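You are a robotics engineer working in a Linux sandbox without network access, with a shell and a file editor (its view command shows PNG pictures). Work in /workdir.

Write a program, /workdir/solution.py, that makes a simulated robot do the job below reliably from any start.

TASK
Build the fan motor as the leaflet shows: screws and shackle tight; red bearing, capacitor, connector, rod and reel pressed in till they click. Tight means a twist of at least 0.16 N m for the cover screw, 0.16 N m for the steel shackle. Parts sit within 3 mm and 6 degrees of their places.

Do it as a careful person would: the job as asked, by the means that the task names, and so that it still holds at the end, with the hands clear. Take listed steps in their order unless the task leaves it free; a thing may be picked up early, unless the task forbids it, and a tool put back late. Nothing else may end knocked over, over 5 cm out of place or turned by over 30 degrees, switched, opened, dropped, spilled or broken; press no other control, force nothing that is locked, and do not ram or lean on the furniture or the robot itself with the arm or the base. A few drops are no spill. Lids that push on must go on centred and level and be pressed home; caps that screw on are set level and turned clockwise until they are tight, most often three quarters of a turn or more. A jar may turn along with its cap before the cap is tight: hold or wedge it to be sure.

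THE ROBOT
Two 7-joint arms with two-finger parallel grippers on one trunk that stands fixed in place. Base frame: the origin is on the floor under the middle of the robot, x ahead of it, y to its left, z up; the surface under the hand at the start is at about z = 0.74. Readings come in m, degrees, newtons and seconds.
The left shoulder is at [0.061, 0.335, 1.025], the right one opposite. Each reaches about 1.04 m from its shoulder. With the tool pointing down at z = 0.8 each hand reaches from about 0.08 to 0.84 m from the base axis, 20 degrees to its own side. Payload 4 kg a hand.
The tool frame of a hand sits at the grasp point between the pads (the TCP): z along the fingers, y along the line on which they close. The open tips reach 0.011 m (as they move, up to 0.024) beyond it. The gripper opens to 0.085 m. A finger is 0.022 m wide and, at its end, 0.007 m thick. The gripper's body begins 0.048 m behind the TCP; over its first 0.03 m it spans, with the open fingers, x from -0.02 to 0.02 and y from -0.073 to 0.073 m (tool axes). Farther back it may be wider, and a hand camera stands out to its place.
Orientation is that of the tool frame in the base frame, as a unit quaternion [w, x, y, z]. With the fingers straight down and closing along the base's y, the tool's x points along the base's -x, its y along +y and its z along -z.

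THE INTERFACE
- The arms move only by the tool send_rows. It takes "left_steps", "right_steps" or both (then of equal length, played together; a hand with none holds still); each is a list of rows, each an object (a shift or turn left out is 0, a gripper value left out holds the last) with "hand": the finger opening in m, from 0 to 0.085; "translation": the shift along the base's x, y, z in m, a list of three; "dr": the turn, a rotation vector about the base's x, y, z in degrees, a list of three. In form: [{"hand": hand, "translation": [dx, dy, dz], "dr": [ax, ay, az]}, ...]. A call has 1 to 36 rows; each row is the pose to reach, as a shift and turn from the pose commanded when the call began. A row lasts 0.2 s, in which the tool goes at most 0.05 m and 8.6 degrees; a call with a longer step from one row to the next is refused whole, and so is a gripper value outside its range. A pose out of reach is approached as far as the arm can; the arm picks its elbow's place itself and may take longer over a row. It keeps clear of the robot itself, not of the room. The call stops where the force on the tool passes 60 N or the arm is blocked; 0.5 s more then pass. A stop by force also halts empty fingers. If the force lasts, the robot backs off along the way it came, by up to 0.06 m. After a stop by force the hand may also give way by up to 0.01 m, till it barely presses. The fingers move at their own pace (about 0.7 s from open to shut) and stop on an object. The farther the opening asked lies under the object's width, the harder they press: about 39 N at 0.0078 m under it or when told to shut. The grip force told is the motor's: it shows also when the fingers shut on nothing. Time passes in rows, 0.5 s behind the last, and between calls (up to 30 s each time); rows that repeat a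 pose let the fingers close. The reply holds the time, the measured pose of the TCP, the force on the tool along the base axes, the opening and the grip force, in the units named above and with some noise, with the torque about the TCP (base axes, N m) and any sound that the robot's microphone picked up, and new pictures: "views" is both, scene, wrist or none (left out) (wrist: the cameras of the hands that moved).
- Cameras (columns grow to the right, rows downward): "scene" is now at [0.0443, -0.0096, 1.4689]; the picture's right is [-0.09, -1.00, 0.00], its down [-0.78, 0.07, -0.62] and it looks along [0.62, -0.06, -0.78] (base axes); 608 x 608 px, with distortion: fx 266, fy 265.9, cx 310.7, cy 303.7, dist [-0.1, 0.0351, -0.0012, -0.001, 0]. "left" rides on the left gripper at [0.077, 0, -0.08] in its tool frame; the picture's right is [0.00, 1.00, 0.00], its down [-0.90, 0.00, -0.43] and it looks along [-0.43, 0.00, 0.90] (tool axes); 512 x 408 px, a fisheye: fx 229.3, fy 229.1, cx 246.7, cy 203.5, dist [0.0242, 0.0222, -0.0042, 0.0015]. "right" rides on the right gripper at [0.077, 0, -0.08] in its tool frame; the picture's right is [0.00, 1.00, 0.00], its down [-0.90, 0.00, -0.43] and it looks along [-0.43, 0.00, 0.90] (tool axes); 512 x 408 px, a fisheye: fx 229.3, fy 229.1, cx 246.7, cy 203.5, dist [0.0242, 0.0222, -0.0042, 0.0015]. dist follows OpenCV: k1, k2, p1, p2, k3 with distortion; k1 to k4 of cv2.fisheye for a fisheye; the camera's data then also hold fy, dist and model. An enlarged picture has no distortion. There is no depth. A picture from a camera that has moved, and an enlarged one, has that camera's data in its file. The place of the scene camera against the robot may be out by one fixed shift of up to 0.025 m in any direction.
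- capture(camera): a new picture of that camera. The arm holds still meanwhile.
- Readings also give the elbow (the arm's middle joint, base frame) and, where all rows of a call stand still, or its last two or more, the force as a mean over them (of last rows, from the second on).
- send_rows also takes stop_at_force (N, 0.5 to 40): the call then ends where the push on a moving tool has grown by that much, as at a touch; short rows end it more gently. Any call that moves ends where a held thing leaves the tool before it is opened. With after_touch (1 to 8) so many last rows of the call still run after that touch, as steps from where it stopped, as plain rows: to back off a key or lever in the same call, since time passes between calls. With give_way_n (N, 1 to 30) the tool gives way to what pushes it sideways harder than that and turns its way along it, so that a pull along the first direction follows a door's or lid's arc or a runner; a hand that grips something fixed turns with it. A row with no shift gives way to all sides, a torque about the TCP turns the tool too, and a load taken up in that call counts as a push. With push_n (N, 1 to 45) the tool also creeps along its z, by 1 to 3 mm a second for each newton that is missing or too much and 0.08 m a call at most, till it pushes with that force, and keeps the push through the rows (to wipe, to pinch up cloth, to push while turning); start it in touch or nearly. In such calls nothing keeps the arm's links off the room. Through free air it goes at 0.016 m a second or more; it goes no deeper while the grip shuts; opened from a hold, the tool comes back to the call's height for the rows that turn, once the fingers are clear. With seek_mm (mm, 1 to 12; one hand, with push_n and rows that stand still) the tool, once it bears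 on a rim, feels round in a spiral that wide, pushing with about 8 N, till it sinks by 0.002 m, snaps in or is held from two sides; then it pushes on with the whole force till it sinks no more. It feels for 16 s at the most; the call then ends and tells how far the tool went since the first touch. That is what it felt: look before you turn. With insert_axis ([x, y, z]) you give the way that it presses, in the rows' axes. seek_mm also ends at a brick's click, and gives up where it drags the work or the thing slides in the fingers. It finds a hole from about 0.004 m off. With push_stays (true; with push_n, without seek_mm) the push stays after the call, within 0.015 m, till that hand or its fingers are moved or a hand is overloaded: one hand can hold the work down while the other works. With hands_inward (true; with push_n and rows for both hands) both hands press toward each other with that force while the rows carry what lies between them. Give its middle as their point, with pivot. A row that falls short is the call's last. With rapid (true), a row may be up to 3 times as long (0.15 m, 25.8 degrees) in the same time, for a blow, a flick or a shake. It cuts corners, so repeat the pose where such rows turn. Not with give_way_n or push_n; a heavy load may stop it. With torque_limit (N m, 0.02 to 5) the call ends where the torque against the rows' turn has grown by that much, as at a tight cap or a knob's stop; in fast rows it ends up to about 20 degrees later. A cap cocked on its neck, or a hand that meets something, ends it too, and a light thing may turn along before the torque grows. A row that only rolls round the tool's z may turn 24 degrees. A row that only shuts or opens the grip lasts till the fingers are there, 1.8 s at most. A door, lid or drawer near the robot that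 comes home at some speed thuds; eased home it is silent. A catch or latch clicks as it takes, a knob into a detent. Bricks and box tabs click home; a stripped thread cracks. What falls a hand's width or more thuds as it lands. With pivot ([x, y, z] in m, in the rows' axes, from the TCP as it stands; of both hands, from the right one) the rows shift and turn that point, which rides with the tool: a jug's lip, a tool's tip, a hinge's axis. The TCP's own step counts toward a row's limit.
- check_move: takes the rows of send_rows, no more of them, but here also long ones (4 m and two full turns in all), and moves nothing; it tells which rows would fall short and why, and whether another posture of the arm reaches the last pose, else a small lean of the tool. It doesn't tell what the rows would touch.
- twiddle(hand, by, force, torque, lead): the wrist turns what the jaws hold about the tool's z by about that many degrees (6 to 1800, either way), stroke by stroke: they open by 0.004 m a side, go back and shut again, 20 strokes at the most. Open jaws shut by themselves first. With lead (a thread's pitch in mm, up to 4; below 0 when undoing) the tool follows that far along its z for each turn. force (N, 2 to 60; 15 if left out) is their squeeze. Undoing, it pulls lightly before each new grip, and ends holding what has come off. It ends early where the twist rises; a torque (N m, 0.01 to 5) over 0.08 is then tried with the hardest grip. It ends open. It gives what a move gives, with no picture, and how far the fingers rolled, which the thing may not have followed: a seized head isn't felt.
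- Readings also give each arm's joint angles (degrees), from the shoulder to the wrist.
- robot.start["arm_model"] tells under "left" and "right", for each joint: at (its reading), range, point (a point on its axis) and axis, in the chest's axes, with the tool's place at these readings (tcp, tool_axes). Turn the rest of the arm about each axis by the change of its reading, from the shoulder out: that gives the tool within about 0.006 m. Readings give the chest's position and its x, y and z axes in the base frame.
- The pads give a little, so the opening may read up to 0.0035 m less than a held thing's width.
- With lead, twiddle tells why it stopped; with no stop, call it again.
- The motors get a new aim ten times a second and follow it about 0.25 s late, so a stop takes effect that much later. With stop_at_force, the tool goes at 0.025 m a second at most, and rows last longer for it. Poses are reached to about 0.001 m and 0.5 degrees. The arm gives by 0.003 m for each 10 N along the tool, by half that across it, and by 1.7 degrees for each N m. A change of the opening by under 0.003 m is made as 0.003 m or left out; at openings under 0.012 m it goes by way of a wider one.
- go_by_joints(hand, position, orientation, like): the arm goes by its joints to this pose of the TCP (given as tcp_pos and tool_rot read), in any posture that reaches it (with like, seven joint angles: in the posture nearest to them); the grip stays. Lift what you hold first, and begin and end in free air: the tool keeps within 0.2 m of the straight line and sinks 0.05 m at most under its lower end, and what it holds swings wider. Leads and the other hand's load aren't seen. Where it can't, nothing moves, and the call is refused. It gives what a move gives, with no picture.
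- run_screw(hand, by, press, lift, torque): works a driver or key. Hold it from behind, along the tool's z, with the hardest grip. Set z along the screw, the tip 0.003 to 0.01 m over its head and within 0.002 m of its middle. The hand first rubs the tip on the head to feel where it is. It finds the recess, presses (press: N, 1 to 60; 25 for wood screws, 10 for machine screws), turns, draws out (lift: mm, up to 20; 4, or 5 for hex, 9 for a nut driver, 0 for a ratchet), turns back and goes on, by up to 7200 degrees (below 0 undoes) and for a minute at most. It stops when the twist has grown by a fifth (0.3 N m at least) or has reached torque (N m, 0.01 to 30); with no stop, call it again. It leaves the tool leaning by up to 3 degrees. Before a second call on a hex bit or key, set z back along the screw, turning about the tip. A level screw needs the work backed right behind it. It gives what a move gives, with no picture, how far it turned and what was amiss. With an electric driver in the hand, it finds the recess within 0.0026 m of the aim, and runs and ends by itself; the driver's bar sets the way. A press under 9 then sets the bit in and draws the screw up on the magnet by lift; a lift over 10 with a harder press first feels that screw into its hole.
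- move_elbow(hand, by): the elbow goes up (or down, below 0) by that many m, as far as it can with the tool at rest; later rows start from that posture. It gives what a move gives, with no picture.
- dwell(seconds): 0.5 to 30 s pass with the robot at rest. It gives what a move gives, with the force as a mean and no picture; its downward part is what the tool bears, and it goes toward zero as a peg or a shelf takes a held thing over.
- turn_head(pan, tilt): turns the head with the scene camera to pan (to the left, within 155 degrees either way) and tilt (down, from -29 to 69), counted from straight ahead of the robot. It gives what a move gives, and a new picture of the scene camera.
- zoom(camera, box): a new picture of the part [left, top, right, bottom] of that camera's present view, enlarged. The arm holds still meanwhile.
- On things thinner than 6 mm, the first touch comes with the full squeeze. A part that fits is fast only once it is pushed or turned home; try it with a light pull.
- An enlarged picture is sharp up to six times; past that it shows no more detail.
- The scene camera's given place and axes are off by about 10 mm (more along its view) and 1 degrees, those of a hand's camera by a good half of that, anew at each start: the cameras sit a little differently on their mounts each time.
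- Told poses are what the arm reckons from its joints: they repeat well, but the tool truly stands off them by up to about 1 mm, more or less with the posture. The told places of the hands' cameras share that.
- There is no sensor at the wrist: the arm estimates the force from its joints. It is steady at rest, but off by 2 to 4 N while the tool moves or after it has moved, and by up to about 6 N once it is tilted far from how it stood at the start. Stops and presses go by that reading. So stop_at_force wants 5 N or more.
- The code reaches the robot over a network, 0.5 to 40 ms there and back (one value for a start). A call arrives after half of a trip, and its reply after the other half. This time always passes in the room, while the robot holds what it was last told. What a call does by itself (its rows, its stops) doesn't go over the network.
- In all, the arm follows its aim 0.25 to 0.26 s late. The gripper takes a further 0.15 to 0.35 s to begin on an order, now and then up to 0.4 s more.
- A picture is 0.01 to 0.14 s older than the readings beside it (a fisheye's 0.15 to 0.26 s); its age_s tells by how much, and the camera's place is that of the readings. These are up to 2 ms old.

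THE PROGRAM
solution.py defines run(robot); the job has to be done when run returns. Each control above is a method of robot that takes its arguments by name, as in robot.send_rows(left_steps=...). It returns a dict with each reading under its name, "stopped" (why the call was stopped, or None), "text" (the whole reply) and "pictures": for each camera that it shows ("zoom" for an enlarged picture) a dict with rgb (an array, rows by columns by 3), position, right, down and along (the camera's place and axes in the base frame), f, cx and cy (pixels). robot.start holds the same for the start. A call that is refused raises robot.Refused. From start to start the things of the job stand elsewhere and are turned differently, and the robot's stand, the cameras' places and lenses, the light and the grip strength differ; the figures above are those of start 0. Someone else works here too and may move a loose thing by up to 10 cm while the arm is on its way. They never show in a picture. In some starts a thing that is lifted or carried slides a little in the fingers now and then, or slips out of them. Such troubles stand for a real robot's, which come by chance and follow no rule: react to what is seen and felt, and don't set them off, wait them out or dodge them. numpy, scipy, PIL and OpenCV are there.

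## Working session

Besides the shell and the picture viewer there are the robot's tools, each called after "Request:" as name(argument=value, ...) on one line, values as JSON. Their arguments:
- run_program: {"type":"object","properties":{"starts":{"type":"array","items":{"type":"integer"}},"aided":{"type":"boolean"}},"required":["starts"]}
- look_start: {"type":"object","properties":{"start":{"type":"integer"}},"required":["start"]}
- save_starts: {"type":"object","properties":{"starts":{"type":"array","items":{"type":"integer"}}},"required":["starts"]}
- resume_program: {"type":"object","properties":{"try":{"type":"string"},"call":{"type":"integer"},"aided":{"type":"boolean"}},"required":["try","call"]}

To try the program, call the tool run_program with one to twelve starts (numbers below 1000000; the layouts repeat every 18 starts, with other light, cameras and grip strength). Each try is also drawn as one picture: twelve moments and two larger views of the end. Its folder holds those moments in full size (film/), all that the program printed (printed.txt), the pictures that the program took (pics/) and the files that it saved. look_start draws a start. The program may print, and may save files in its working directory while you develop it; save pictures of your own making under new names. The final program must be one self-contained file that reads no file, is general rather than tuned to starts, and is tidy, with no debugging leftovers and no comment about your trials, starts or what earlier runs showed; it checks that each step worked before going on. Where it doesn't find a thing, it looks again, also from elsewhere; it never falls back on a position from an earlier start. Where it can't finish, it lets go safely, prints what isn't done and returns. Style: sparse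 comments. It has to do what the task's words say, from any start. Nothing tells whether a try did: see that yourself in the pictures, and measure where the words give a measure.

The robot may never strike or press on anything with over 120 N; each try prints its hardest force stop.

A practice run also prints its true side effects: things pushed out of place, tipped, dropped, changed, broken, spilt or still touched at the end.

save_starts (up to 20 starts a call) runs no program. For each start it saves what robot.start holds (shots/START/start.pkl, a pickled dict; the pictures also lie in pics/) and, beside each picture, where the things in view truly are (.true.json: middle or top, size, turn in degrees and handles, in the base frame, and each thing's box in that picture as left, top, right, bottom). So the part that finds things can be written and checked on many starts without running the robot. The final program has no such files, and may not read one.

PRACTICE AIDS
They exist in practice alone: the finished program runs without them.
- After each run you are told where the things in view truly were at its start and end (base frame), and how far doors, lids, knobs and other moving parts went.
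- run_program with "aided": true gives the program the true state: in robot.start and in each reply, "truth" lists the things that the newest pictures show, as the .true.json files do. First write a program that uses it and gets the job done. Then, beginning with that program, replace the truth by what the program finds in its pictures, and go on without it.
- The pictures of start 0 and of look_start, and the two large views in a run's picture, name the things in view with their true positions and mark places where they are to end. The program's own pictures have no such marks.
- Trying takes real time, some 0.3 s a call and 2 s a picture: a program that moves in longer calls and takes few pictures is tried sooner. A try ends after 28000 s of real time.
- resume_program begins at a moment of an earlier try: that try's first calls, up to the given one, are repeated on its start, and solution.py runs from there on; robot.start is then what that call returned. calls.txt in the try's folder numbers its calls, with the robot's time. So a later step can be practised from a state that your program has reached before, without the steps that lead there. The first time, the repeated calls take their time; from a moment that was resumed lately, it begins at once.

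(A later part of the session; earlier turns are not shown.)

Request:
run_program(starts=[128,129,130,131,132,133,134,135,136,137,138,139])

```text
start 128: the program ran to its end; ended at 2490 s after 1461 calls; force stops 0; side effects: none; picture: runs/047_start128/film.png
truly, at the start (base frame, m): rotor ring middle [0.402, 0.412, 0.759], turned -92.0 degrees; copper stator middle [0.554, 0.24, 0.802], turned -90.0 degrees; brass spacer middle [0.581, 0.033, 0.756], turned 170.0 degrees; blue bearing middle [0.516, -0.062, 0.757], turned -59.0 degrees; top motor cover middle [0.522, -0.215, 0.769], turned -90.0 degrees; white bracket middle [0.384, 0.21, 0.763], turned -90.0 degrees; brown canopy middle [0.571, 0.406, 0.791], turned 26.0 degrees; red bearing middle [0.584, 0.125, 0.757], turned -90.0 degrees; cover screw middle [0.316, 0.048, 0.756], turned 126.0 degrees; cover screw middle [0.419, -0.174, 0.756], turned 77.0 degrees; cover screw middle [0.496, -0.323, 0.756], turned -144.0 degrees; yellow capacitor middle [0.659, -0.024, 0.753], turned 4.0 degrees; green connector middle [0.386, -0.092, 0.758], turned 78.0 degrees; short down rod middle [0.584, -0.065, 0.821], turned -90.0 degrees; steel shackle middle [0.394, -0.295, 0.777], turned -90.0 degrees; rubber reel middle [0.394, -0.24, 0.769], turned -90.0 degrees
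truly, at the end (base frame, m): rotor ring middle [0.434, 0.06, 0.781], turned -88.0 degrees; copper stator middle [0.433, 0.06, 0.804], turned -86.0 degrees; brass spacer middle [0.433, 0.06, 0.796], turned 158.0 degrees; blue bearing middle [0.433, 0.06, 0.805], turned -69.0 degrees; top motor cover middle [0.425, 0.06, 0.798], turned -90.0 degrees; white bracket middle [0.433, 0.061, 0.82], turned -86.0 degrees; brown canopy middle [0.433, 0.06, 0.855], turned 8.0 degrees; red bearing middle [0.434, 0.06, 0.761], turned -106.0 degrees; cover screw middle [0.349, 0.061, 0.781], turned 4.0 degrees; cover screw middle [0.476, 0.134, 0.781], turned -140.0 degrees; cover screw middle [0.476, -0.014, 0.781], turned 124.0 degrees; yellow capacitor middle [0.435, 0.035, 0.834], turned -87.0 degrees; green connector middle [0.431, 0.085, 0.83], turned 92.0 degrees; short down rod middle [0.433, 0.06, 0.9], turned -92.0 degrees; steel shackle middle [0.433, 0.06, 0.981], turned -83.0 degrees; rubber reel middle [0.433, 0.06, 0.996], turned -83.0 degrees
The fan motor is built.
END sim 2490.2 real 3926

start 129: the program ran to its end; ended at 2192 s after 1278 calls; force stops 0; side effects: none; picture: runs/047_start129/film.png
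truly, at the start (base frame, m): rotor ring middle [0.404, 0.21, 0.759], turned -90.0 degrees; copper stator middle [0.554, 0.09, 0.802], turned -90.0 degrees; brass spacer middle [0.414, -0.231, 0.756], turned -7.0 degrees; blue bearing middle [0.584, -0.09, 0.757], turned -90.0 degrees; top motor cover middle [0.522, -0.365, 0.769], turned -90.0 degrees; white bracket middle [0.384, 0.06, 0.763], turned -90.0 degrees; brown canopy middle [0.567, 0.315, 0.789], turned 169.0 degrees; red bearing middle [0.584, -0.025, 0.757], turned -90.0 degrees; cover screw middle [0.394, -0.3, 0.76], turned -90.0 degrees; yellow capacitor middle [0.487, -0.233, 0.76], turned 24.0 degrees; green connector middle [0.299, -0.178, 0.754], turned -180.0 degrees; short down rod middle [0.584, -0.215, 0.821], turned -90.0 degrees; steel shackle middle [0.394, -0.445, 0.777], turned -90.0 degrees; rubber reel middle [0.394, -0.39, 0.769], turned -90.0 degrees; cross screwdriver middle [0.337, -0.365, 0.767], turned -90.0 degrees; lower motor cover middle [0.427, -0.09, 0.766], turned -90.0 degrees
truly, at the end (base frame, m): rotor ring middle [0.435, -0.089, 0.781], turned -119.0 degrees; copper stator middle [0.435, -0.089, 0.804], turned -89.0 degrees; brass spacer middle [0.435, -0.088, 0.796], turned -9.0 degrees; blue bearing middle [0.436, -0.088, 0.805], turned -90.0 degrees; top motor cover middle [0.428, -0.089, 0.798], turned -92.0 degrees; white bracket middle [0.436, -0.088, 0.82], turned -89.0 degrees; brown canopy middle [0.435, -0.089, 0.855], turned 173.0 degrees; red bearing middle [0.435, -0.089, 0.761], turned -88.0 degrees; cover screw middle [0.475, -0.164, 0.781], turned 86.0 degrees; cover screw middle [0.35, -0.086, 0.781], turned 43.0 degrees; yellow capacitor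 middle [0.436, -0.114, 0.834], turned -90.0 degrees; green connector middle [0.435, -0.064, 0.83], turned -88.0 degrees; short down rod middle [0.435, -0.089, 0.9], turned -85.0 degrees; steel shackle middle [0.435, -0.089, 0.981], turned -88.0 degrees; rubber reel middle [0.435, -0.089, 0.996], turned -89.0 degrees; cross screwdriver middle [0.339, -0.366, 0.767], turned -90.0 degrees
The fan motor is built.
END sim 2191.7 real 3377

start 130: the program ran to its end; ended at 2779 s after 1642 calls; force stops 0; side effects: none; picture: runs/047_start130/film.png
truly, at the start (base frame, m): rotor ring middle [0.313, 0.253, 0.759], turned 78.0 degrees; copper stator middle [0.504, 0.09, 0.802], turned -90.0 degrees; brass spacer middle [0.602, -0.19, 0.744], turned -54.0 degrees; blue bearing middle [0.496, -0.168, 0.757], turned 15.0 degrees; top motor cover middle [0.472, -0.365, 0.769], turned -90.0 degrees; white bracket middle [0.334, 0.06, 0.763], turned -90.0 degrees; brown canopy middle [0.532, 0.228, 0.791], turned -177.0 degrees; red bearing middle [0.534, -0.025, 0.757], turned -90.0 degrees; cover screw middle [0.252, -0.234, 0.748], turned -175.0 degrees; cover screw middle [0.352, -0.367, 0.755], turned -156.0 degrees; cover screw middle [0.313, -0.498, 0.743], turned -33.0 degrees; yellow capacitor middle [0.491, -0.102, 0.76], turned 32.0 degrees; green connector middle [0.261, -0.155, 0.758], turned 180.0 degrees; short down rod middle [0.534, -0.215, 0.821], turned -90.0 degrees; steel shackle middle [0.344, -0.445, 0.777], turned -90.0 degrees; rubber reel middle [0.418, -0.539, 0.757], turned -178.0 degrees
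truly, at the end (base frame, m): rotor ring middle [0.385, -0.09, 0.781], turned 47.0 degrees; copper stator middle [0.384, -0.089, 0.804], turned -92.0 degrees; brass spacer middle [0.385, -0.089, 0.796], turned -95.0 degrees; blue bearing middle [0.384, -0.09, 0.805], turned 14.0 degrees; top motor cover middle [0.376, -0.09, 0.798], turned -92.0 degrees; white bracket middle [0.384, -0.089, 0.82], turned -93.0 degrees; brown canopy middle [0.384, -0.09, 0.855], turned 175.0 degrees; red bearing middle [0.385, -0.089, 0.761], turned -104.0 degrees; cover screw middle [0.424, -0.165, 0.781], turned 106.0 degrees; cover screw middle [0.43, -0.017, 0.781], turned -103.0 degrees; yellow capacitor middle [0.383, -0.114, 0.834], turned -93.0 degrees; green connector middle [0.385, -0.064, 0.83], turned 87.0 degrees; short down rod middle [0.384, -0.089, 0.9], turned -89.0 degrees; steel shackle middle [0.384, -0.089, 0.981], turned -88.0 degrees; rubber reel middle [0.384, -0.089, 0.996], turned -86.0 degrees; cross screwdriver middle [0.288, -0.366, 0.767], turned -91.0 degrees
fitting the screw 3: the fingers did not close on the screw 3
fitting the screw 3: the fingers did not close on the screw 3
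The fan motor is built.
END sim 2779.3 real 4096

start 131: the program ran to its end; ended at 2345 s after 1359 calls; force stops 0; side effects: none; picture: runs/047_start131/film.png
truly, at the start (base frame, m): rotor ring middle [0.452, 0.385, 0.759], turned 18.0 degrees; copper stator middle [0.604, 0.19, 0.802], turned -90.0 degrees; brass spacer middle [0.705, -0.123, 0.744], turned -83.0 degrees; blue bearing middle [0.446, -0.109, 0.757], turned -82.0 degrees; top motor cover middle [0.571, -0.265, 0.769], turned -90.0 degrees; white bracket middle [0.439, 0.167, 0.763], turned 92.0 degrees; brown canopy middle [0.674, 0.408, 0.786], turned 76.0 degrees; red bearing middle [0.476, 0.249, 0.757], turned 101.0 degrees; cover screw middle [0.444, -0.2, 0.76], turned -90.0 degrees; yellow capacitor middle [0.627, 0.005, 0.76], turned 32.0 degrees; green connector middle [0.341, 0.033, 0.749], turned -169.0 degrees; short down rod middle [0.634, -0.115, 0.821], turned -90.0 degrees; steel shackle middle [0.528, -0.413, 0.755], turned 173.0 degrees; rubber reel middle [0.444, -0.29, 0.769], turned -90.0 degrees; cross screwdriver middle [0.387, -0.265, 0.767], turned -90.0 degrees; lower motor cover middle [0.477, 0.01, 0.766], turned -90.0 degrees
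truly, at the end (base frame, m): rotor ring middle [0.486, 0.011, 0.781], turned 18.0 degrees; copper stator middle [0.486, 0.012, 0.804], turned -90.0 degrees; brass spacer middle [0.486, 0.012, 0.796], turned -104.0 degrees; blue bearing middle [0.486, 0.012, 0.805], turned -84.0 degrees; top motor cover middle [0.479, 0.011, 0.798], turned -90.0 degrees; white bracket middle [0.486, 0.012, 0.82], turned -90.0 degrees; brown canopy middle [0.486, 0.011, 0.855], turned 53.0 degrees; red bearing middle [0.485, 0.012, 0.761], turned 100.0 degrees; cover screw middle [0.4, 0.012, 0.781], turned 47.0 degrees; cover screw middle [0.527, -0.062, 0.781], turned 122.0 degrees; yellow capacitor middle [0.486, -0.013, 0.834], turned 90.0 degrees; green connector middle [0.486, 0.037, 0.83], turned 90.0 degrees; short down rod middle [0.486, 0.012, 0.9], turned -85.0 degrees; steel shackle middle [0.486, 0.012, 0.981], turned -85.0 degrees; rubber reel middle [0.486, 0.012, 0.996], turned -85.0 degrees; cross screwdriver middle [0.389, -0.264, 0.767], turned -90.0 degrees
fitting the spacer: the fingers did not close on the spacer
The fan motor is built.
END sim 2345.1 real 3486

start 132: the program ran to its end; ended at 2311 s after 1350 calls; force stops 0; side effects: none; picture: runs/047_start132/film.png
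truly, at the start (base frame, m): rotor ring middle [0.423, 0.22, 0.759], turned 17.0 degrees; copper stator middle [0.604, 0.09, 0.802], turned -90.0 degrees; brass spacer middle [0.591, -0.186, 0.756], turned -87.0 degrees; blue bearing middle [0.67, -0.142, 0.757], turned -67.0 degrees; top motor cover middle [0.572, -0.365, 0.769], turned -90.0 degrees; white bracket middle [0.434, 0.06, 0.763], turned -90.0 degrees; brown canopy middle [0.66, 0.314, 0.786], turned -11.0 degrees; red bearing middle [0.634, -0.025, 0.757], turned -90.0 degrees; cover screw middle [0.351, -0.145, 0.743], turned -78.0 degrees; yellow capacitor middle [0.345, -0.075, 0.748], turned 107.0 degrees; green connector middle [0.337, 0.006, 0.749], turned -167.0 degrees; short down rod middle [0.634, -0.215, 0.821], turned -90.0 degrees; steel shackle middle [0.449, -0.464, 0.766], turned -40.0 degrees; rubber reel middle [0.444, -0.39, 0.769], turned -90.0 degrees; cross screwdriver middle [0.387, -0.365, 0.767], turned -90.0 degrees; lower motor cover middle [0.477, -0.09, 0.766], turned -90.0 degrees
truly, at the end (base frame, m): rotor ring middle [0.484, -0.089, 0.781], turned 16.0 degrees; copper stator middle [0.484, -0.089, 0.804], turned -92.0 degrees; brass spacer middle [0.484, -0.089, 0.796], turned -107.0 degrees; blue bearing middle [0.484, -0.089, 0.805], turned -31.0 degrees; top motor cover middle [0.476, -0.089, 0.798], turned -91.0 degrees; white bracket middle [0.484, -0.089, 0.82], turned -89.0 degrees; brown canopy middle [0.484, -0.09, 0.855], turned -44.0 degrees; red bearing middle [0.484, -0.089, 0.761], turned -98.0 degrees; cover screw middle [0.525, -0.164, 0.781], turned 119.0 degrees; yellow capacitor middle [0.484, -0.114, 0.834], turned -90.0 degrees; green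 connector middle [0.483, -0.064, 0.83], turned 89.0 degrees; short down rod middle [0.484, -0.089, 0.9], turned -88.0 degrees; steel shackle middle [0.484, -0.089, 0.981], turned -90.0 degrees; rubber reel middle [0.484, -0.089, 0.996], turned -90.0 degrees; cross screwdriver middle [0.391, -0.367, 0.767], turned -90.0 degrees
The fan motor is built.
END sim 2310.9 real 3664

start 133: the program ran to its end; ended at 2454 s after 1490 calls; force stops 0; side effects: none; picture: runs/047_start133/film.png
truly, at the start (base frame, m): rotor ring middle [0.392, 0.387, 0.759], turned -5.0 degrees; copper stator middle [0.573, 0.193, 0.802], turned 167.0 degrees; brass spacer middle [0.422, -0.148, 0.756], turned -164.0 degrees; blue bearing middle [0.531, -0.133, 0.757], turned 17.0 degrees; top motor cover middle [0.522, -0.265, 0.769], turned -90.0 degrees; white bracket middle [0.384, 0.16, 0.763], turned -90.0 degrees; brown canopy middle [0.564, 0.335, 0.791], turned -90.0 degrees; red bearing middle [0.584, 0.075, 0.757], turned -90.0 degrees; cover screw middle [0.296, -0.36, 0.743], turned 157.0 degrees; cover screw middle [0.394, -0.2, 0.76], turned -90.0 degrees; cover screw middle [0.394, -0.235, 0.76], turned -90.0 degrees; yellow capacitor middle [0.38, -0.127, 0.76], turned 25.0 degrees; green connector middle [0.297, -0.08, 0.753], turned 163.0 degrees; short down rod middle [0.584, -0.115, 0.821], turned -90.0 degrees; steel shackle middle [0.394, -0.345, 0.777], turned -90.0 degrees; rubber reel middle [0.394, -0.29, 0.769], turned -90.0 degrees
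truly, at the end (base frame, m): rotor ring middle [0.435, 0.009, 0.781], turned -54.0 degrees; copper stator middle [0.435, 0.01, 0.804], turned 149.0 degrees; brass spacer middle [0.435, 0.01, 0.796], turned -166.0 degrees; blue bearing middle [0.434, 0.01, 0.805], turned 2.0 degrees; top motor cover middle [0.427, 0.01, 0.798], turned -94.0 degrees; white bracket middle [0.435, 0.01, 0.82], turned -104.0 degrees; brown canopy middle [0.435, 0.009, 0.855], turned -110.0 degrees; red bearing middle [0.435, 0.01, 0.761], turned -98.0 degrees; cover screw middle [0.35, 0.015, 0.781], turned 37.0 degrees; cover screw middle [0.473, -0.067, 0.781], turned -160.0 degrees; yellow capacitor middle [0.428, -0.015, 0.834], turned 76.0 degrees; green connector middle [0.441, 0.034, 0.83], turned 76.0 degrees; short down rod middle [0.435, 0.01, 0.9], turned -109.0 degrees; steel shackle middle [0.435, 0.01, 0.981], turned 74.0 degrees; rubber reel middle [0.435, 0.01, 0.996], turned -106.0 degrees; cross screwdriver middle [0.338, -0.271, 0.767], turned -88.0 degrees
fitting the red bearing: the fingers did not close on the red bearing
fitting the screw 3: the screw 3 is no longer where it was
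fitting the screw 3: the screw 3 is no longer where it was
fitting the connector: the right arm stopped: stopped in row 8 (right hand): the held thing left the tool; the commanded pose is now the measured one
The fan motor is built.
END sim 2454.2 real 4020

start 134: the program ran to its end; ended at 2582 s after 1508 calls; force stops 0; side effects: none; picture: runs/047_start134/film.png
truly, at the start (base frame, m): rotor ring middle [0.527, 0.268, 0.759], turned 1.0 degrees; copper stator middle [0.704, 0.14, 0.802], turned -90.0 degrees; brass spacer middle [0.451, -0.085, 0.75], turned -119.0 degrees; blue bearing middle [0.705, -0.099, 0.757], turned 87.0 degrees; top motor cover middle [0.672, -0.315, 0.769], turned -90.0 degrees; white bracket middle [0.534, 0.11, 0.763], turned -90.0 degrees; brown canopy middle [0.714, 0.285, 0.791], turned -90.0 degrees; red bearing middle [0.609, 0.15, 0.757], turned -24.0 degrees; cover screw middle [0.544, -0.25, 0.76], turned -90.0 degrees; cover screw middle [0.544, -0.285, 0.76], turned -90.0 degrees; yellow capacitor middle [0.778, -0.111, 0.76], turned 11.0 degrees; green connector middle [0.463, -0.178, 0.758], turned 114.0 degrees; short down rod middle [0.734, -0.165, 0.821], turned -90.0 degrees; steel shackle middle [0.54, -0.427, 0.766], turned -103.0 degrees; rubber reel middle [0.544, -0.34, 0.769], turned -90.0 degrees; cross screwdriver middle [0.487, -0.315, 0.767], turned -90.0 degrees
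truly, at the end (base frame, m): rotor ring middle [0.585, -0.041, 0.781], turned -8.0 degrees; copper stator middle [0.584, -0.04, 0.804], turned -101.0 degrees; brass spacer middle [0.583, -0.041, 0.796], turned -96.0 degrees; blue bearing middle [0.583, -0.04, 0.805], turned 89.0 degrees; top motor cover middle [0.576, -0.039, 0.798], turned -97.0 degrees; white bracket middle [0.584, -0.04, 0.82], turned -102.0 degrees; brown canopy middle [0.584, -0.04, 0.855], turned -148.0 degrees; red bearing middle [0.584, -0.04, 0.761], turned -37.0 degrees; cover screw middle [0.616, -0.119, 0.781], turned 65.0 degrees; cover screw middle [0.5, -0.028, 0.781], turned 19.0 degrees; cover screw middle [0.636, 0.027, 0.781], turned 43.0 degrees; yellow capacitor middle [0.578, -0.065, 0.834], turned -103.0 degrees; green connector middle [0.589, -0.016, 0.83], turned -103.0 degrees; short down rod middle [0.584, -0.04, 0.9], turned -44.0 degrees; steel shackle middle [0.584, -0.04, 0.981], turned -102.0 degrees; rubber reel middle [0.584, -0.04, 0.996], turned -102.0 degrees
fitting the screw 3: the fingers cannot get at the screw 3
fitting the screw 3: the fingers did not close on the screw 3
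fitting the screw 3: the fingers did not close on the screw 3
The fan motor is built.
END sim 2581.5 real 4186

start 135: the program ran to its end; ended at 2268 s after 1348 calls; force stops 0; side effects: none; picture: runs/047_start135/film.png
truly, at the start (base frame, m): rotor ring middle [0.461, 0.392, 0.757], turned 69.0 degrees; copper stator middle [0.654, 0.19, 0.802], turned -90.0 degrees; brass spacer middle [0.599, -0.132, 0.756], turned 110.0 degrees; blue bearing middle [0.646, -0.061, 0.757], turned 10.0 degrees; top motor cover middle [0.622, -0.265, 0.769], turned -90.0 degrees; white bracket middle [0.484, 0.16, 0.763], turned -90.0 degrees; brown canopy middle [0.722, 0.392, 0.786], turned 162.0 degrees; red bearing middle [0.504, 0.239, 0.757], turned 20.0 degrees; cover screw middle [0.4, -0.064, 0.743], turned 56.0 degrees; cover screw middle [0.494, -0.2, 0.76], turned -90.0 degrees; cover screw middle [0.494, -0.235, 0.76], turned -90.0 degrees; yellow capacitor middle [0.695, -0.068, 0.76], turned 29.0 degrees; green connector middle [0.496, -0.118, 0.758], turned 5.0 degrees; short down rod middle [0.684, -0.115, 0.821], turned -90.0 degrees; steel shackle middle [0.579, -0.39, 0.763], turned -175.0 degrees; rubber reel middle [0.494, -0.29, 0.769], turned -90.0 degrees
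truly, at the end (base frame, m): rotor ring middle [0.532, 0.011, 0.781], turned 63.0 degrees; copper stator middle [0.533, 0.01, 0.804], turned -97.0 degrees; brass spacer middle [0.533, 0.01, 0.796], turned 99.0 degrees; blue bearing middle [0.533, 0.01, 0.805], turned 3.0 degrees; top motor cover middle [0.525, 0.011, 0.798], turned -94.0 degrees; white bracket middle [0.533, 0.011, 0.82], turned -98.0 degrees; brown canopy middle [0.533, 0.01, 0.855], turned 144.0 degrees; red bearing middle [0.533, 0.01, 0.761], turned 13.0 degrees; cover screw middle [0.58, 0.081, 0.781], turned -134.0 degrees; cover screw middle [0.448, 0.016, 0.781], turned 29.0 degrees; cover screw middle [0.57, -0.066, 0.781], turned -12.0 degrees; yellow capacitor middle [0.529, -0.015, 0.834], turned -96.0 degrees; green connector middle [0.536, 0.035, 0.83], turned -97.0 degrees; short down rod middle [0.533, 0.01, 0.9], turned -80.0 degrees; steel shackle middle [0.533, 0.01, 0.981], turned -86.0 degrees; rubber reel middle [0.533, 0.01, 0.996], turned -85.0 degrees
The fan motor is built.
END sim 2267.9 real 3656

start 136: the program ran to its end; ended at 2288 s after 1352 calls; force stops 0; side effects: none; picture: runs/047_start136/film.png
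truly, at the start (base frame, m): rotor ring middle [0.47, 0.417, 0.759], turned -179.0 degrees; copper stator middle [0.604, 0.24, 0.802], turned -90.0 degrees; brass spacer middle [0.634, 0.005, 0.756], turned -90.0 degrees; blue bearing middle [0.634, 0.083, 0.757], turned -27.0 degrees; top motor cover middle [0.572, -0.215, 0.769], turned -90.0 degrees; white bracket middle [0.477, 0.265, 0.762], turned -7.0 degrees; brown canopy middle [0.613, 0.429, 0.791], turned 178.0 degrees; red bearing middle [0.634, 0.142, 0.757], turned -44.0 degrees; cover screw middle [0.388, -0.064, 0.756], turned 127.0 degrees; yellow capacitor middle [0.552, -0.098, 0.76], turned 24.0 degrees; green connector middle [0.456, -0.072, 0.758], turned -38.0 degrees; short down rod middle [0.634, -0.065, 0.821], turned -90.0 degrees; steel shackle middle [0.444, -0.295, 0.777], turned -90.0 degrees; rubber reel middle [0.444, -0.24, 0.769], turned -90.0 degrees; cross screwdriver middle [0.387, -0.215, 0.767], turned -90.0 degrees; lower motor cover middle [0.476, 0.06, 0.766], turned -90.0 degrees
truly, at the end (base frame, m): rotor ring middle [0.484, 0.061, 0.781], turned 166.0 degrees; copper stator middle [0.485, 0.061, 0.804], turned -92.0 degrees; brass spacer middle [0.485, 0.061, 0.796], turned -93.0 degrees; blue bearing middle [0.485, 0.061, 0.805], turned -35.0 degrees; top motor cover middle [0.477, 0.062, 0.798], turned -92.0 degrees; white bracket middle [0.485, 0.062, 0.82], turned -92.0 degrees; brown canopy middle [0.484, 0.06, 0.855], turned 171.0 degrees; red bearing middle [0.484, 0.061, 0.761], turned -48.0 degrees; cover screw middle [0.53, 0.133, 0.781], turned -156.0 degrees; cover screw middle [0.524, -0.014, 0.781], turned 45.0 degrees; yellow capacitor middle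 [0.484, 0.036, 0.834], turned 86.0 degrees; green connector middle [0.486, 0.086, 0.83], turned 89.0 degrees; short down rod middle [0.485, 0.061, 0.9], turned -92.0 degrees; steel shackle middle [0.485, 0.061, 0.981], turned -94.0 degrees; rubber reel middle [0.485, 0.061, 0.996], turned -94.0 degrees; cross screwdriver middle [0.39, -0.217, 0.767], turned -90.0 degrees
fitting the spacer: the fingers did not close on the spacer
fitting the shackle: the right arm stopped: stopped in row 11 (right hand): the held thing left the tool; the commanded pose is now the measured one
The fan motor is built.
END sim 2288.3 real 3512

start 137: the program ran to its end; ended at 2188 s after 1234 calls; force stops 0; side effects: none; picture: runs/047_start137/film.png
truly, at the start (base frame, m): rotor ring middle [0.382, 0.33, 0.759], turned -11.0 degrees; copper stator middle [0.554, 0.14, 0.802], turned -90.0 degrees; brass spacer middle [0.296, -0.028, 0.744], turned -119.0 degrees; blue bearing middle [0.608, -0.111, 0.757], turned 76.0 degrees; top motor cover middle [0.522, -0.315, 0.769], turned -90.0 degrees; white bracket middle [0.421, 0.137, 0.762], turned 120.0 degrees; brown canopy middle [0.617, 0.349, 0.786], turned 31.0 degrees; red bearing middle [0.584, 0.025, 0.757], turned -90.0 degrees; cover screw middle [0.538, -0.074, 0.755], turned -70.0 degrees; cover screw middle [0.394, -0.25, 0.76], turned -90.0 degrees; cover screw middle [0.394, -0.285, 0.76], turned -90.0 degrees; yellow capacitor middle [0.315, -0.171, 0.76], turned -177.0 degrees; green connector middle [0.289, -0.096, 0.746], turned 170.0 degrees; short down rod middle [0.584, -0.165, 0.821], turned -90.0 degrees; steel shackle middle [0.394, -0.395, 0.777], turned -90.0 degrees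; rubber reel middle [0.394, -0.34, 0.769], turned -90.0 degrees
truly, at the end (base frame, m): rotor ring middle [0.434, -0.039, 0.781], turned -10.0 degrees; copper stator middle [0.434, -0.038, 0.804], turned -90.0 degrees; brass spacer middle [0.435, -0.038, 0.796], turned -131.0 degrees; blue bearing middle [0.434, -0.038, 0.805], turned 119.0 degrees; top motor cover middle [0.428, -0.039, 0.798], turned -91.0 degrees; white bracket middle [0.435, -0.038, 0.82], turned -92.0 degrees; brown canopy middle [0.434, -0.038, 0.855], turned 8.0 degrees; red bearing middle [0.434, -0.038, 0.761], turned -88.0 degrees; cover screw middle [0.476, -0.113, 0.781], turned 81.0 degrees; cover screw middle [0.349, -0.037, 0.781], turned 57.0 degrees; cover screw middle [0.478, 0.034, 0.781], turned 129.0 degrees; yellow capacitor middle [0.434, -0.063, 0.834], turned -92.0 degrees; green connector middle [0.435, -0.013, 0.83], turned 88.0 degrees; short down rod middle [0.434, -0.038, 0.9], turned -89.0 degrees; steel shackle middle [0.434, -0.038, 0.981], turned -82.0 degrees; rubber reel middle [0.434, -0.038, 0.996], turned -81.0 degrees
The fan motor is built.
END sim 2187.9 real 3473

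start 138: the program ran to its end; ended at 2608 s after 1618 calls; force stops 0; side effects: none; picture: runs/047_start138/film.png
truly, at the start (base frame, m): rotor ring middle [0.354, 0.31, 0.759], turned -90.0 degrees; copper stator middle [0.504, 0.19, 0.802], turned -90.0 degrees; brass spacer middle [0.516, -0.066, 0.756], turned -119.0 degrees; blue bearing middle [0.534, 0.01, 0.757], turned -90.0 degrees; top motor cover middle [0.472, -0.265, 0.769], turned -90.0 degrees; white bracket middle [0.334, 0.16, 0.763], turned -90.0 degrees; brown canopy middle [0.531, 0.366, 0.791], turned -173.0 degrees; red bearing middle [0.531, 0.09, 0.757], turned 72.0 degrees; cover screw middle [0.272, 0.053, 0.755], turned 62.0 degrees; cover screw middle [0.475, -0.371, 0.755], turned -82.0 degrees; yellow capacitor middle [0.454, -0.14, 0.76], turned 23.0 degrees; green connector middle [0.244, -0.016, 0.749], turned -176.0 degrees; short down rod middle [0.534, -0.115, 0.821], turned -90.0 degrees; steel shackle middle [0.344, -0.345, 0.777], turned -90.0 degrees; rubber reel middle [0.344, -0.29, 0.769], turned -90.0 degrees; lower motor cover middle [0.376, 0.01, 0.766], turned -90.0 degrees
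truly, at the end (base frame, m): rotor ring middle [0.385, 0.012, 0.781], turned -134.0 degrees; copper stator middle [0.385, 0.011, 0.804], turned -102.0 degrees; brass spacer middle [0.385, 0.011, 0.796], turned -99.0 degrees; blue bearing middle [0.385, 0.012, 0.805], turned -93.0 degrees; top motor cover middle [0.377, 0.012, 0.798], turned -89.0 degrees; white bracket middle [0.385, 0.012, 0.82], turned -94.0 degrees; brown canopy middle [0.384, 0.011, 0.855], turned 161.0 degrees; red bearing middle [0.385, 0.011, 0.761], turned 70.0 degrees; cover screw middle [0.3, 0.01, 0.781], turned -163.0 degrees; cover screw middle [0.427, 0.085, 0.781], turned -115.0 degrees; cover screw middle [0.428, -0.062, 0.781], turned 114.0 degrees; yellow capacitor middle [0.383, -0.014, 0.834], turned 86.0 degrees; green connector middle [0.386, 0.036, 0.83], turned 87.0 degrees; short down rod middle [0.385, 0.011, 0.9], turned -103.0 degrees; steel shackle middle [0.385, 0.011, 0.981], turned 77.0 degrees; rubber reel middle [0.385, 0.011, 0.996], turned -105.0 degrees
fitting the blue bearing: the blue bearing is no longer where it was
fitting the connector: the left arm stopped: stopped in row 4 (left hand): the held thing left the tool; the commanded pose is now the measured one
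fitting the canopy: the left arm stopped: stopped in row 7 (left hand): the held thing left the tool; the commanded pose is now the measured one
The fan motor is built.
END sim 2607.8 real 3934

start 139: the program ran to its end; ended at 2585 s after 1527 calls; force stops 0; side effects: none; picture: runs/047_start139/film.png
truly, at the start (base frame, m): rotor ring middle [0.365, 0.433, 0.759], turned 130.0 degrees; copper stator middle [0.554, 0.24, 0.802], turned -90.0 degrees; brass spacer middle [0.574, -0.021, 0.756], turned -2.0 degrees; blue bearing middle [0.584, 0.06, 0.757], turned -90.0 degrees; top motor cover middle [0.522, -0.215, 0.769], turned -90.0 degrees; white bracket middle [0.428, 0.22, 0.762], turned -5.0 degrees; brown canopy middle [0.596, 0.394, 0.791], turned -168.0 degrees; red bearing middle [0.584, 0.125, 0.757], turned -90.0 degrees; cover screw middle [0.502, -0.087, 0.755], turned 72.0 degrees; cover screw middle [0.394, -0.15, 0.76], turned -90.0 degrees; cover screw middle [0.394, -0.185, 0.76], turned -90.0 degrees; yellow capacitor middle [0.3, -0.024, 0.756], turned -180.0 degrees; green connector middle [0.364, -0.065, 0.761], turned -90.0 degrees; short down rod middle [0.584, -0.065, 0.821], turned -90.0 degrees; steel shackle middle [0.503, -0.337, 0.764], turned -179.0 degrees; rubber reel middle [0.394, -0.24, 0.769], turned -90.0 degrees
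truly, at the end (base frame, m): rotor ring middle [0.435, 0.063, 0.781], turned 64.0 degrees; copper stator middle [0.435, 0.063, 0.804], turned -102.0 degrees; brass spacer middle [0.435, 0.064, 0.796], turned -24.0 degrees; blue bearing middle [0.435, 0.064, 0.805], turned -102.0 degrees; top motor cover middle [0.428, 0.064, 0.798], turned -87.0 degrees; white bracket middle [0.435, 0.064, 0.82], turned -101.0 degrees; brown canopy middle [0.435, 0.063, 0.855], turned 178.0 degrees; red bearing middle [0.435, 0.063, 0.761], turned -91.0 degrees; cover screw middle [0.474, 0.138, 0.781], turned 115.0 degrees; yellow capacitor middle [0.431, 0.039, 0.834], turned -101.0 degrees; green connector middle [0.44, 0.088, 0.83], turned -100.0 degrees; short down rod middle [0.435, 0.063, 0.9], turned -109.0 degrees; steel shackle middle [0.435, 0.063, 0.981], turned 76.0 degrees; rubber reel middle [0.435, 0.063, 0.996], turned -105.0 degrees; cross screwdriver middle [0.337, -0.218, 0.767], turned -91.0 degrees
fitting the screw 3: the screw 3 is no longer where it was
fitting the rod: the right arm stopped: stopped in row 4 (right hand): the held thing left the tool; the commanded pose is now the measured one
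The fan motor is built.
END sim 2584.8 real 4036
```

```bash
cd /workdir; for d in runs/047_*; do echo "== $d"; grep -E "by ears|FORCED|misfit cover|TROUBLE" $d/log.txt | cut -c1-170; done
```

```text
== runs/047_start128
449s c312 k64   by ears 0.00 False
449s c312 k64 FORCED SPIN
449s c312 k66 misfit cover 76.57 [  95.8 -274.7  -28.8] 0.00 60.35 False
501s c344 k70   by ears -60.00 True
501s c344 k72 misfit cover 66.43 [-0.   0.2 -0. ] 0.22 -59.78 False
560s c377 k76   by ears 0.00 True
560s c377 k78 misfit cover 0.24 [-0.4  0.2  0.2] 0.36 -0.02 False
== runs/047_start129
423s c299 k64   by ears 0.00 False
423s c299 k66 misfit cover 76.37 [  94.9 -274.3  -28.6] 0.00 -0.17 False
474s c332 k70   by ears 0.00 True
474s c332 k72 misfit cover 0.65 [0.5 0.6 1.3] 0.16 -0.29 False
== runs/047_start130
458s c314 k64   by ears 0.00 False
458s c314 k66 misfit cover 76.45 [  95.1 -274.5  -28.8] 0.00 0.01 False
506s c345 k70   by ears 0.00 True
506s c345 k72 misfit cover 0.45 [ 0.5 -0.1  0.5] 0.67 0.07 False
1022s c688 k160 TROUBLE fitting the screw 3 the fingers did not close on the screw 3
1066s c716 k164 TROUBLE fitting the screw 3 the fingers did not close on the screw 3
== runs/047_start131
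400s c272 k56 TROUBLE fitting the spacer the fingers did not close on the spacer
521s c364 k78   by ears 0.00 False
521s c364 k80 misfit cover 76.54 [  95.6 -274.7  -29.2] 0.00 0.03 False
572s c396 k84   by ears 0.00 True
572s c396 k86 misfit cover 0.21 [-0.3  0.1 -0.2] 0.32 -0.15 False
== runs/047_start132
480s c333 k69   by ears 0.00 False
480s c333 k69 FORCED SPIN
480s c333 k71 misfit cover 76.50 [  94.5 -274.9  -28.5] 0.00 29.95 False
537s c367 k75   by ears -30.00 True
537s c367 k77 misfit cover 32.99 [-0.4 -0.2  0.9] 0.15 -29.69 False
587s c397 k81   by ears 0.00 True
587s c397 k83 misfit cover 0.46 [0.3 0.1 0.9] 0.16 0.18 False
== runs/047_start133
177s c120 k24 TROUBLE fitting the red bearing the fingers did not close on the red bearing
474s c334 k71   by ears 0.00 False
474s c334 k73 misfit cover 76.52 [  94.3 -275.1  -29.3] 0.00 -0.12 False
519s c364 k77   by ears 0.00 True
519s c364 k79 misfit cover 0.34 [-0.4  0.8 -0.4] 0.17 -0.30 False
777s c567 k147 TROUBLE fitting the screw 3 the screw 3 is no longer where it was
810s c596 k151 TROUBLE fitting the screw 3 the screw 3 is no longer where it was
1821s c1086 k218 TROUBLE fitting the connector the right arm stopped: stopped in row 8 (right hand): the held thing left the tool; the commanded pose is now the measured 
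== runs/047_start134
448s c305 k64   by ears 0.00 False
448s c305 k66 misfit cover 76.75 [  96.8 -275.1  -28.9] 0.00 -0.24 False
496s c336 k70   by ears 0.00 True
496s c336 k72 misfit cover 0.34 [-0.6  0.4 -0.2] 0.25 0.30 False
709s c502 k132 TROUBLE fitting the screw 3 the fingers cannot get at the screw 3
831s c561 k143 TROUBLE fitting the screw 3 the fingers did not close on the screw 3
878s c583 k147 TROUBLE fitting the screw 3 the fingers did not close on the screw 3
== runs/047_start135
433s c300 k64   by ears 0.00 False
433s c300 k66 misfit cover 76.47 [  96.1 -274.2  -28.7] 0.00 -0.07 False
480s c331 k70   by ears 0.00 True
480s c331 k72 misfit cover 0.35 [-0.4  1.3 -0.3] 0.23 -0.07 False
== runs/047_start136
349s c238 k49 TROUBLE fitting the spacer the fingers did not close on the spacer
469s c331 k71   by ears 0.00 False
469s c331 k71 FORCED SPIN
469s c331 k73 misfit cover 76.60 [  96.  -274.8  -27.9] 0.53 -29.90 False
525s c365 k77   by ears 30.00 True
525s c365 k79 misfit cover 33.27 [0.5 1.1 0.8] 0.68 29.94 False
584s c399 k83   by ears 0.00 True
584s c399 k85 misfit cover 0.35 [0.5 0.9 0.7] 0.31 -0.07 False
2008s c1180 k220 TROUBLE fitting the shackle the right arm stopped: stopped in row 11 (right hand): the held thing left the tool; the commanded pose is now the measured o
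== runs/047_start137
441s c308 k64   by ears 0.00 False
441s c308 k66 misfit cover 76.61 [  94.9 -275.2  -28.6] 0.00 0.00 False
490s c340 k70   by ears 0.00 True
490s c340 k72 misfit cover 0.27 [0.5 0.2 0.2] 0.19 -0.25 False
== runs/047_start138
429s c306 k63 TROUBLE fitting the blue bearing the blue bearing is no longer where it was
502s c361 k76   by ears 0.00 False
502s c361 k78 misfit cover 76.37 [  96.6 -273.8  -28. ] 0.58 -0.39 False
553s c393 k82   by ears 0.00 True
553s c393 k84 misfit cover 0.42 [-0.2 -0.3  0.8] 0.22 0.05 False
1887s c1091 k200 TROUBLE fitting the connector the left arm stopped: stopped in row 4 (left hand): the held thing left the tool; the commanded pose is now the measured on
2295s c1435 k256 TROUBLE fitting the canopy the left arm stopped: stopped in row 7 (left hand): the held thing left the tool; the commanded pose is now the measured one
== runs/047_start139
454s c323 k69   by ears 0.00 False
454s c323 k71 misfit cover 77.03 [  94.5 -277.   -28.9] 0.00 -1.93 False
501s c353 k75   by ears 0.00 True
501s c353 k77 misfit cover 0.45 [ 0.7 -1.7  0. ] 0.39 0.17 False
666s c468 k106 TROUBLE fitting the screw 3 the screw 3 is no longer where it was
2181s c1292 k243 TROUBLE fitting the rod the right arm stopped: stopped in row 4 (right hand): the held thing left the tool; the commanded pose is now the measured one
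```

View /workdir/runs/047_start139/film.png

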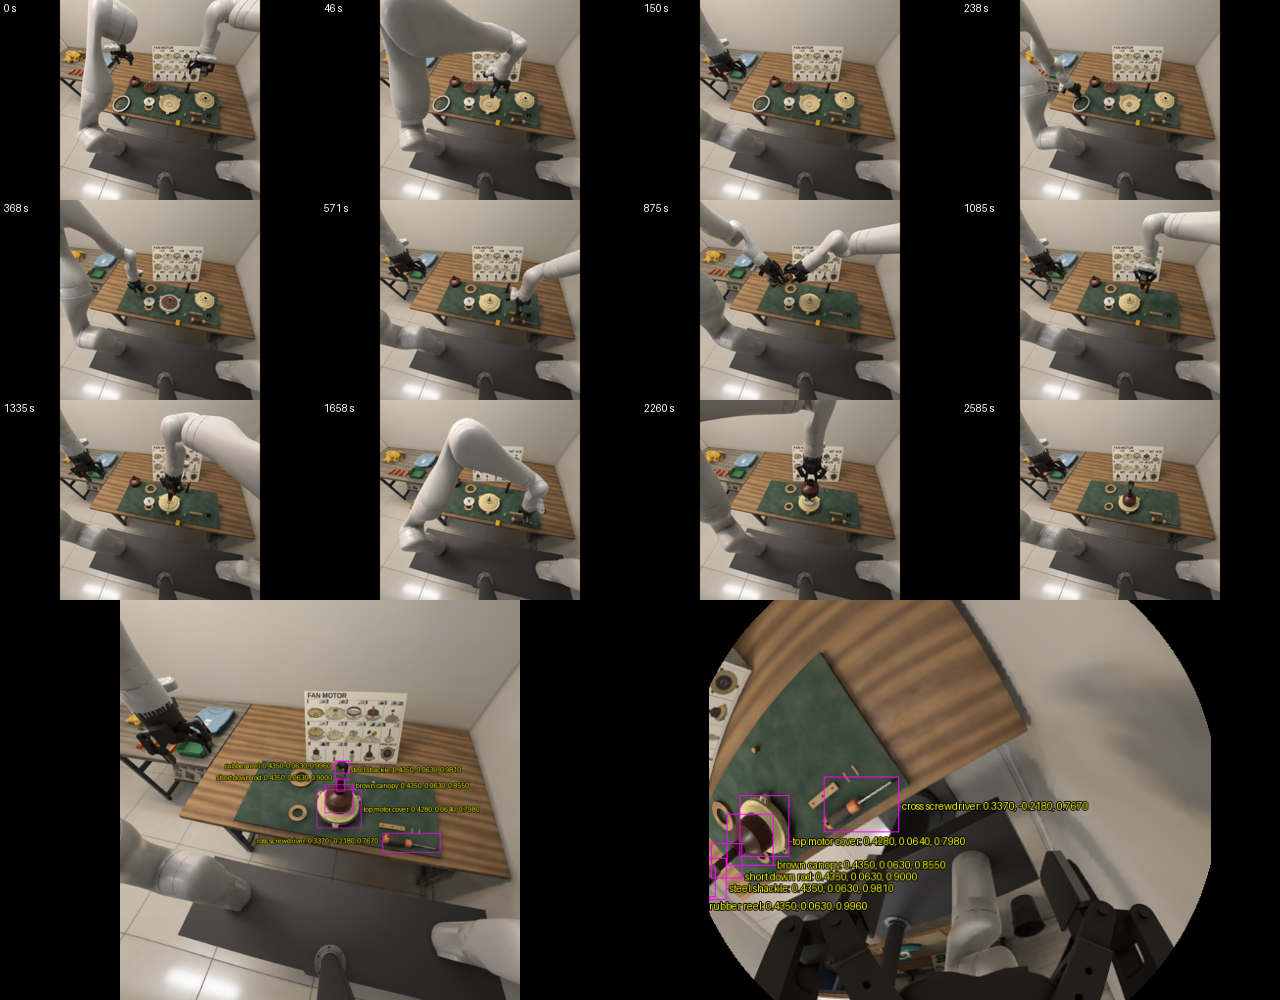

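```bash
cd /workdir; for s in 130 134 133; do echo "== $s"; grep -n -B14 -A1 "TROUBLE fitting the screw 3" runs/047_start$s/log.txt | cut -c1-200 | grep -E "plan|study|recheck|grip|TROUBLE|touch|misfit"; done
```

```text
== 130
244-989s c668 k156 study screw 3 True [ 313.9 -498.2  744.5] t80
245-989s c668 k158 misfit screw 3 136.17 [  10.4 -417.4  -35.9] 79.73 57.58 False
246-989s c670 k158 plan screw 3 right False 4.80 [-21.9   0.   11. ] [ 0.1  0.2 -1. ] [-0.2  0.1 -1. ] [ 422.6 -344.6  755. ]
247-1004s c677 k158   recheck screw 3 0.61 [-0.4  0.3 -0. ]
248-1015s c683 k159   touch -0.48 0.50 [0.  0.1 3.8]
249-1016s c685 k159   recheck screw 3 0.66 [ 0.4  0.5 -0. ]
250-1022s c688 k160   grip screw 3 8.80 4.80 [ 313.6 -498.2  766.3] [ 0.1  0.2 -1. ] [ 313.8 -497.5  744.5] t80
251:1022s c688 k160 TROUBLE fitting the screw 3 the fingers did not close on the screw 3
254-1030s c696 k160 study screw 3 True [ 313.5 -499.6  744.5] t80
255-1030s c696 k162 misfit screw 3 136.61 [  10.2 -418.8  -35.8] 79.73 70.54 False
256-1030s c698 k162 plan screw 3 right False 4.80 [21.9  0.  11. ] [ 0.1  0.2 -1. ] [ 0.1  0.2 -1. ] [505.4 -31.6 755. ]
257-1046s c704 k162   recheck screw 3 0.61 [-0.7  0.2  0. ]
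258-1057s c710 k163   touch -0.38 0.50 [-0.6 -0.6  1.5]
259-1058s c712 k163   recheck screw 3 0.62 [ 0.5 -0.2  0. ]
260-1066s c716 k164   grip screw 3 8.80 4.80 [ 313.1 -500.   766.2] [ 0.1  0.2 -1. ] [ 313.3 -499.6  744.5] t80
261:1066s c716 k164 TROUBLE fitting the screw 3 the fingers did not close on the screw 3
== 134
197-709s c502 k130 study screw 3 True [ 789.9 -153.7  743.6] t77
198-709s c502 k132 misfit screw 3 56.28 [166.1 -34.3 -36.7] 77.39 -117.56 False
199:709s c502 k132 TROUBLE fitting the screw 3 the fingers cannot get at the screw 3
208-768s c529 k137   grip rod 20.40 20.50 [ 725.6 -160.3  872.8] [ 0.5 -0.1 -0.9] [ 734.2 -162.8  821.7] t0
215-790s c546 k139 study screw 3 True [ 790.9 -154.2  744.1] t75
216-790s c546 k141 misfit screw 3 56.61 [167.4 -34.9 -36.5] 75.39 -114.68 False
217-790s c547 k141 plan screw 3 right False 17 [-21.9  -1.3  14. ] [ 0.3 -0.1 -0.9] ROUGH
218-812s c549 k141   recheck screw 3 0.53 [-0.8  0.1  0. ]
219-822s c555 k142   touch 0.25 0.29 [ 1.8 -0.6  2.9]
220-823s c557 k142   recheck screw 3 0.58 [-0.2  0.1  0. ]
221-831s c561 k143   grip screw 3 3.90 17 [ 791.3 -154.3  771.8] [ 0.3 -0.  -0.9] [ 790.3 -154.1  744.1] t75
222:831s c561 k143 TROUBLE fitting the screw 3 the fingers did not close on the screw 3
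226-841s c570 k143 study screw 3 True [ 794.5 -149.6  744.1] t75
227-841s c570 k145 misfit screw 3 57.53 [169.7 -30.  -36.5] 75.39 -104.86 False
228-841s c571 k145 plan screw 3 right False 17 [-22.5  -1.   14.2] [ 0.3 -0.1 -0.9] ROUGH
229-862s c573 k145   recheck screw 3 0.51 [ 0.1 -0.1  0. ]
230-869s c577 k146   touch 0.15 0.89 [ 1.9 -0.7  2.5]
231-870s c579 k146   recheck screw 3 0.54 [-0.4  0.   0. ]
232-878s c583 k147   grip screw 3 3.90 17 [ 796.2 -150.7  772.1] [ 0.3 -0.1 -0.9] [ 794.4 -149.6  744.1] t75
233:878s c583 k147 TROUBLE fitting the screw 3 the fingers did not close on the screw 3
== 133
212-752s c544 k143 study screw 3 True [ 294.3 -360.3  744.6] t80
213-752s c544 k145 misfit screw 3 159.94 [-183.5 -435.   -35.9] 79.52 -68.31 False
218-752s c554 k145 plan screw 3 right False 16.30 [-22.2  -1.2  12.1] [-0.2 -0.1 -1. ] [-0. -0. -1.] [ 456.9 -126.7  755.1]
219-765s c559 k145   recheck screw 3 0.54 [ 1.4 -0.5 -0. ]
220-776s c565 k146   touch -1.98 0.47 [ 1.9  0.8 -1.1]
221-777s c567 k146   recheck screw 3 0.26 [-1.3  0.1  0. ]
222:777s c567 k147 TROUBLE fitting the screw 3 the screw 3 is no longer where it was
225-786s c575 k147 study screw 3 True [ 295.2 -360.7  744.5] t80
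226-786s c575 k149 misfit screw 3 159.95 [-182.7 -435.4  -35.9] 79.73 -85.16 False
230-786s c583 k149 plan screw 3 right False 16.30 [-21.2  -7.   11.9] [-0.2 -0.1 -1. ] [-0.  0. -1.] [ 456.9 -126.7  755.1]
231-798s c588 k149   recheck screw 3 0.52 [ 0.2 -0.1 -0. ]
232-809s c594 k150   touch -1.89 0.41 [ 0.5  0.7 -1.9]
233-810s c596 k150   recheck screw 3 0.28 [-0.1 -0.   0. ]
234:810s c596 k151 TROUBLE fitting the screw 3 the screw 3 is no longer where it was
```

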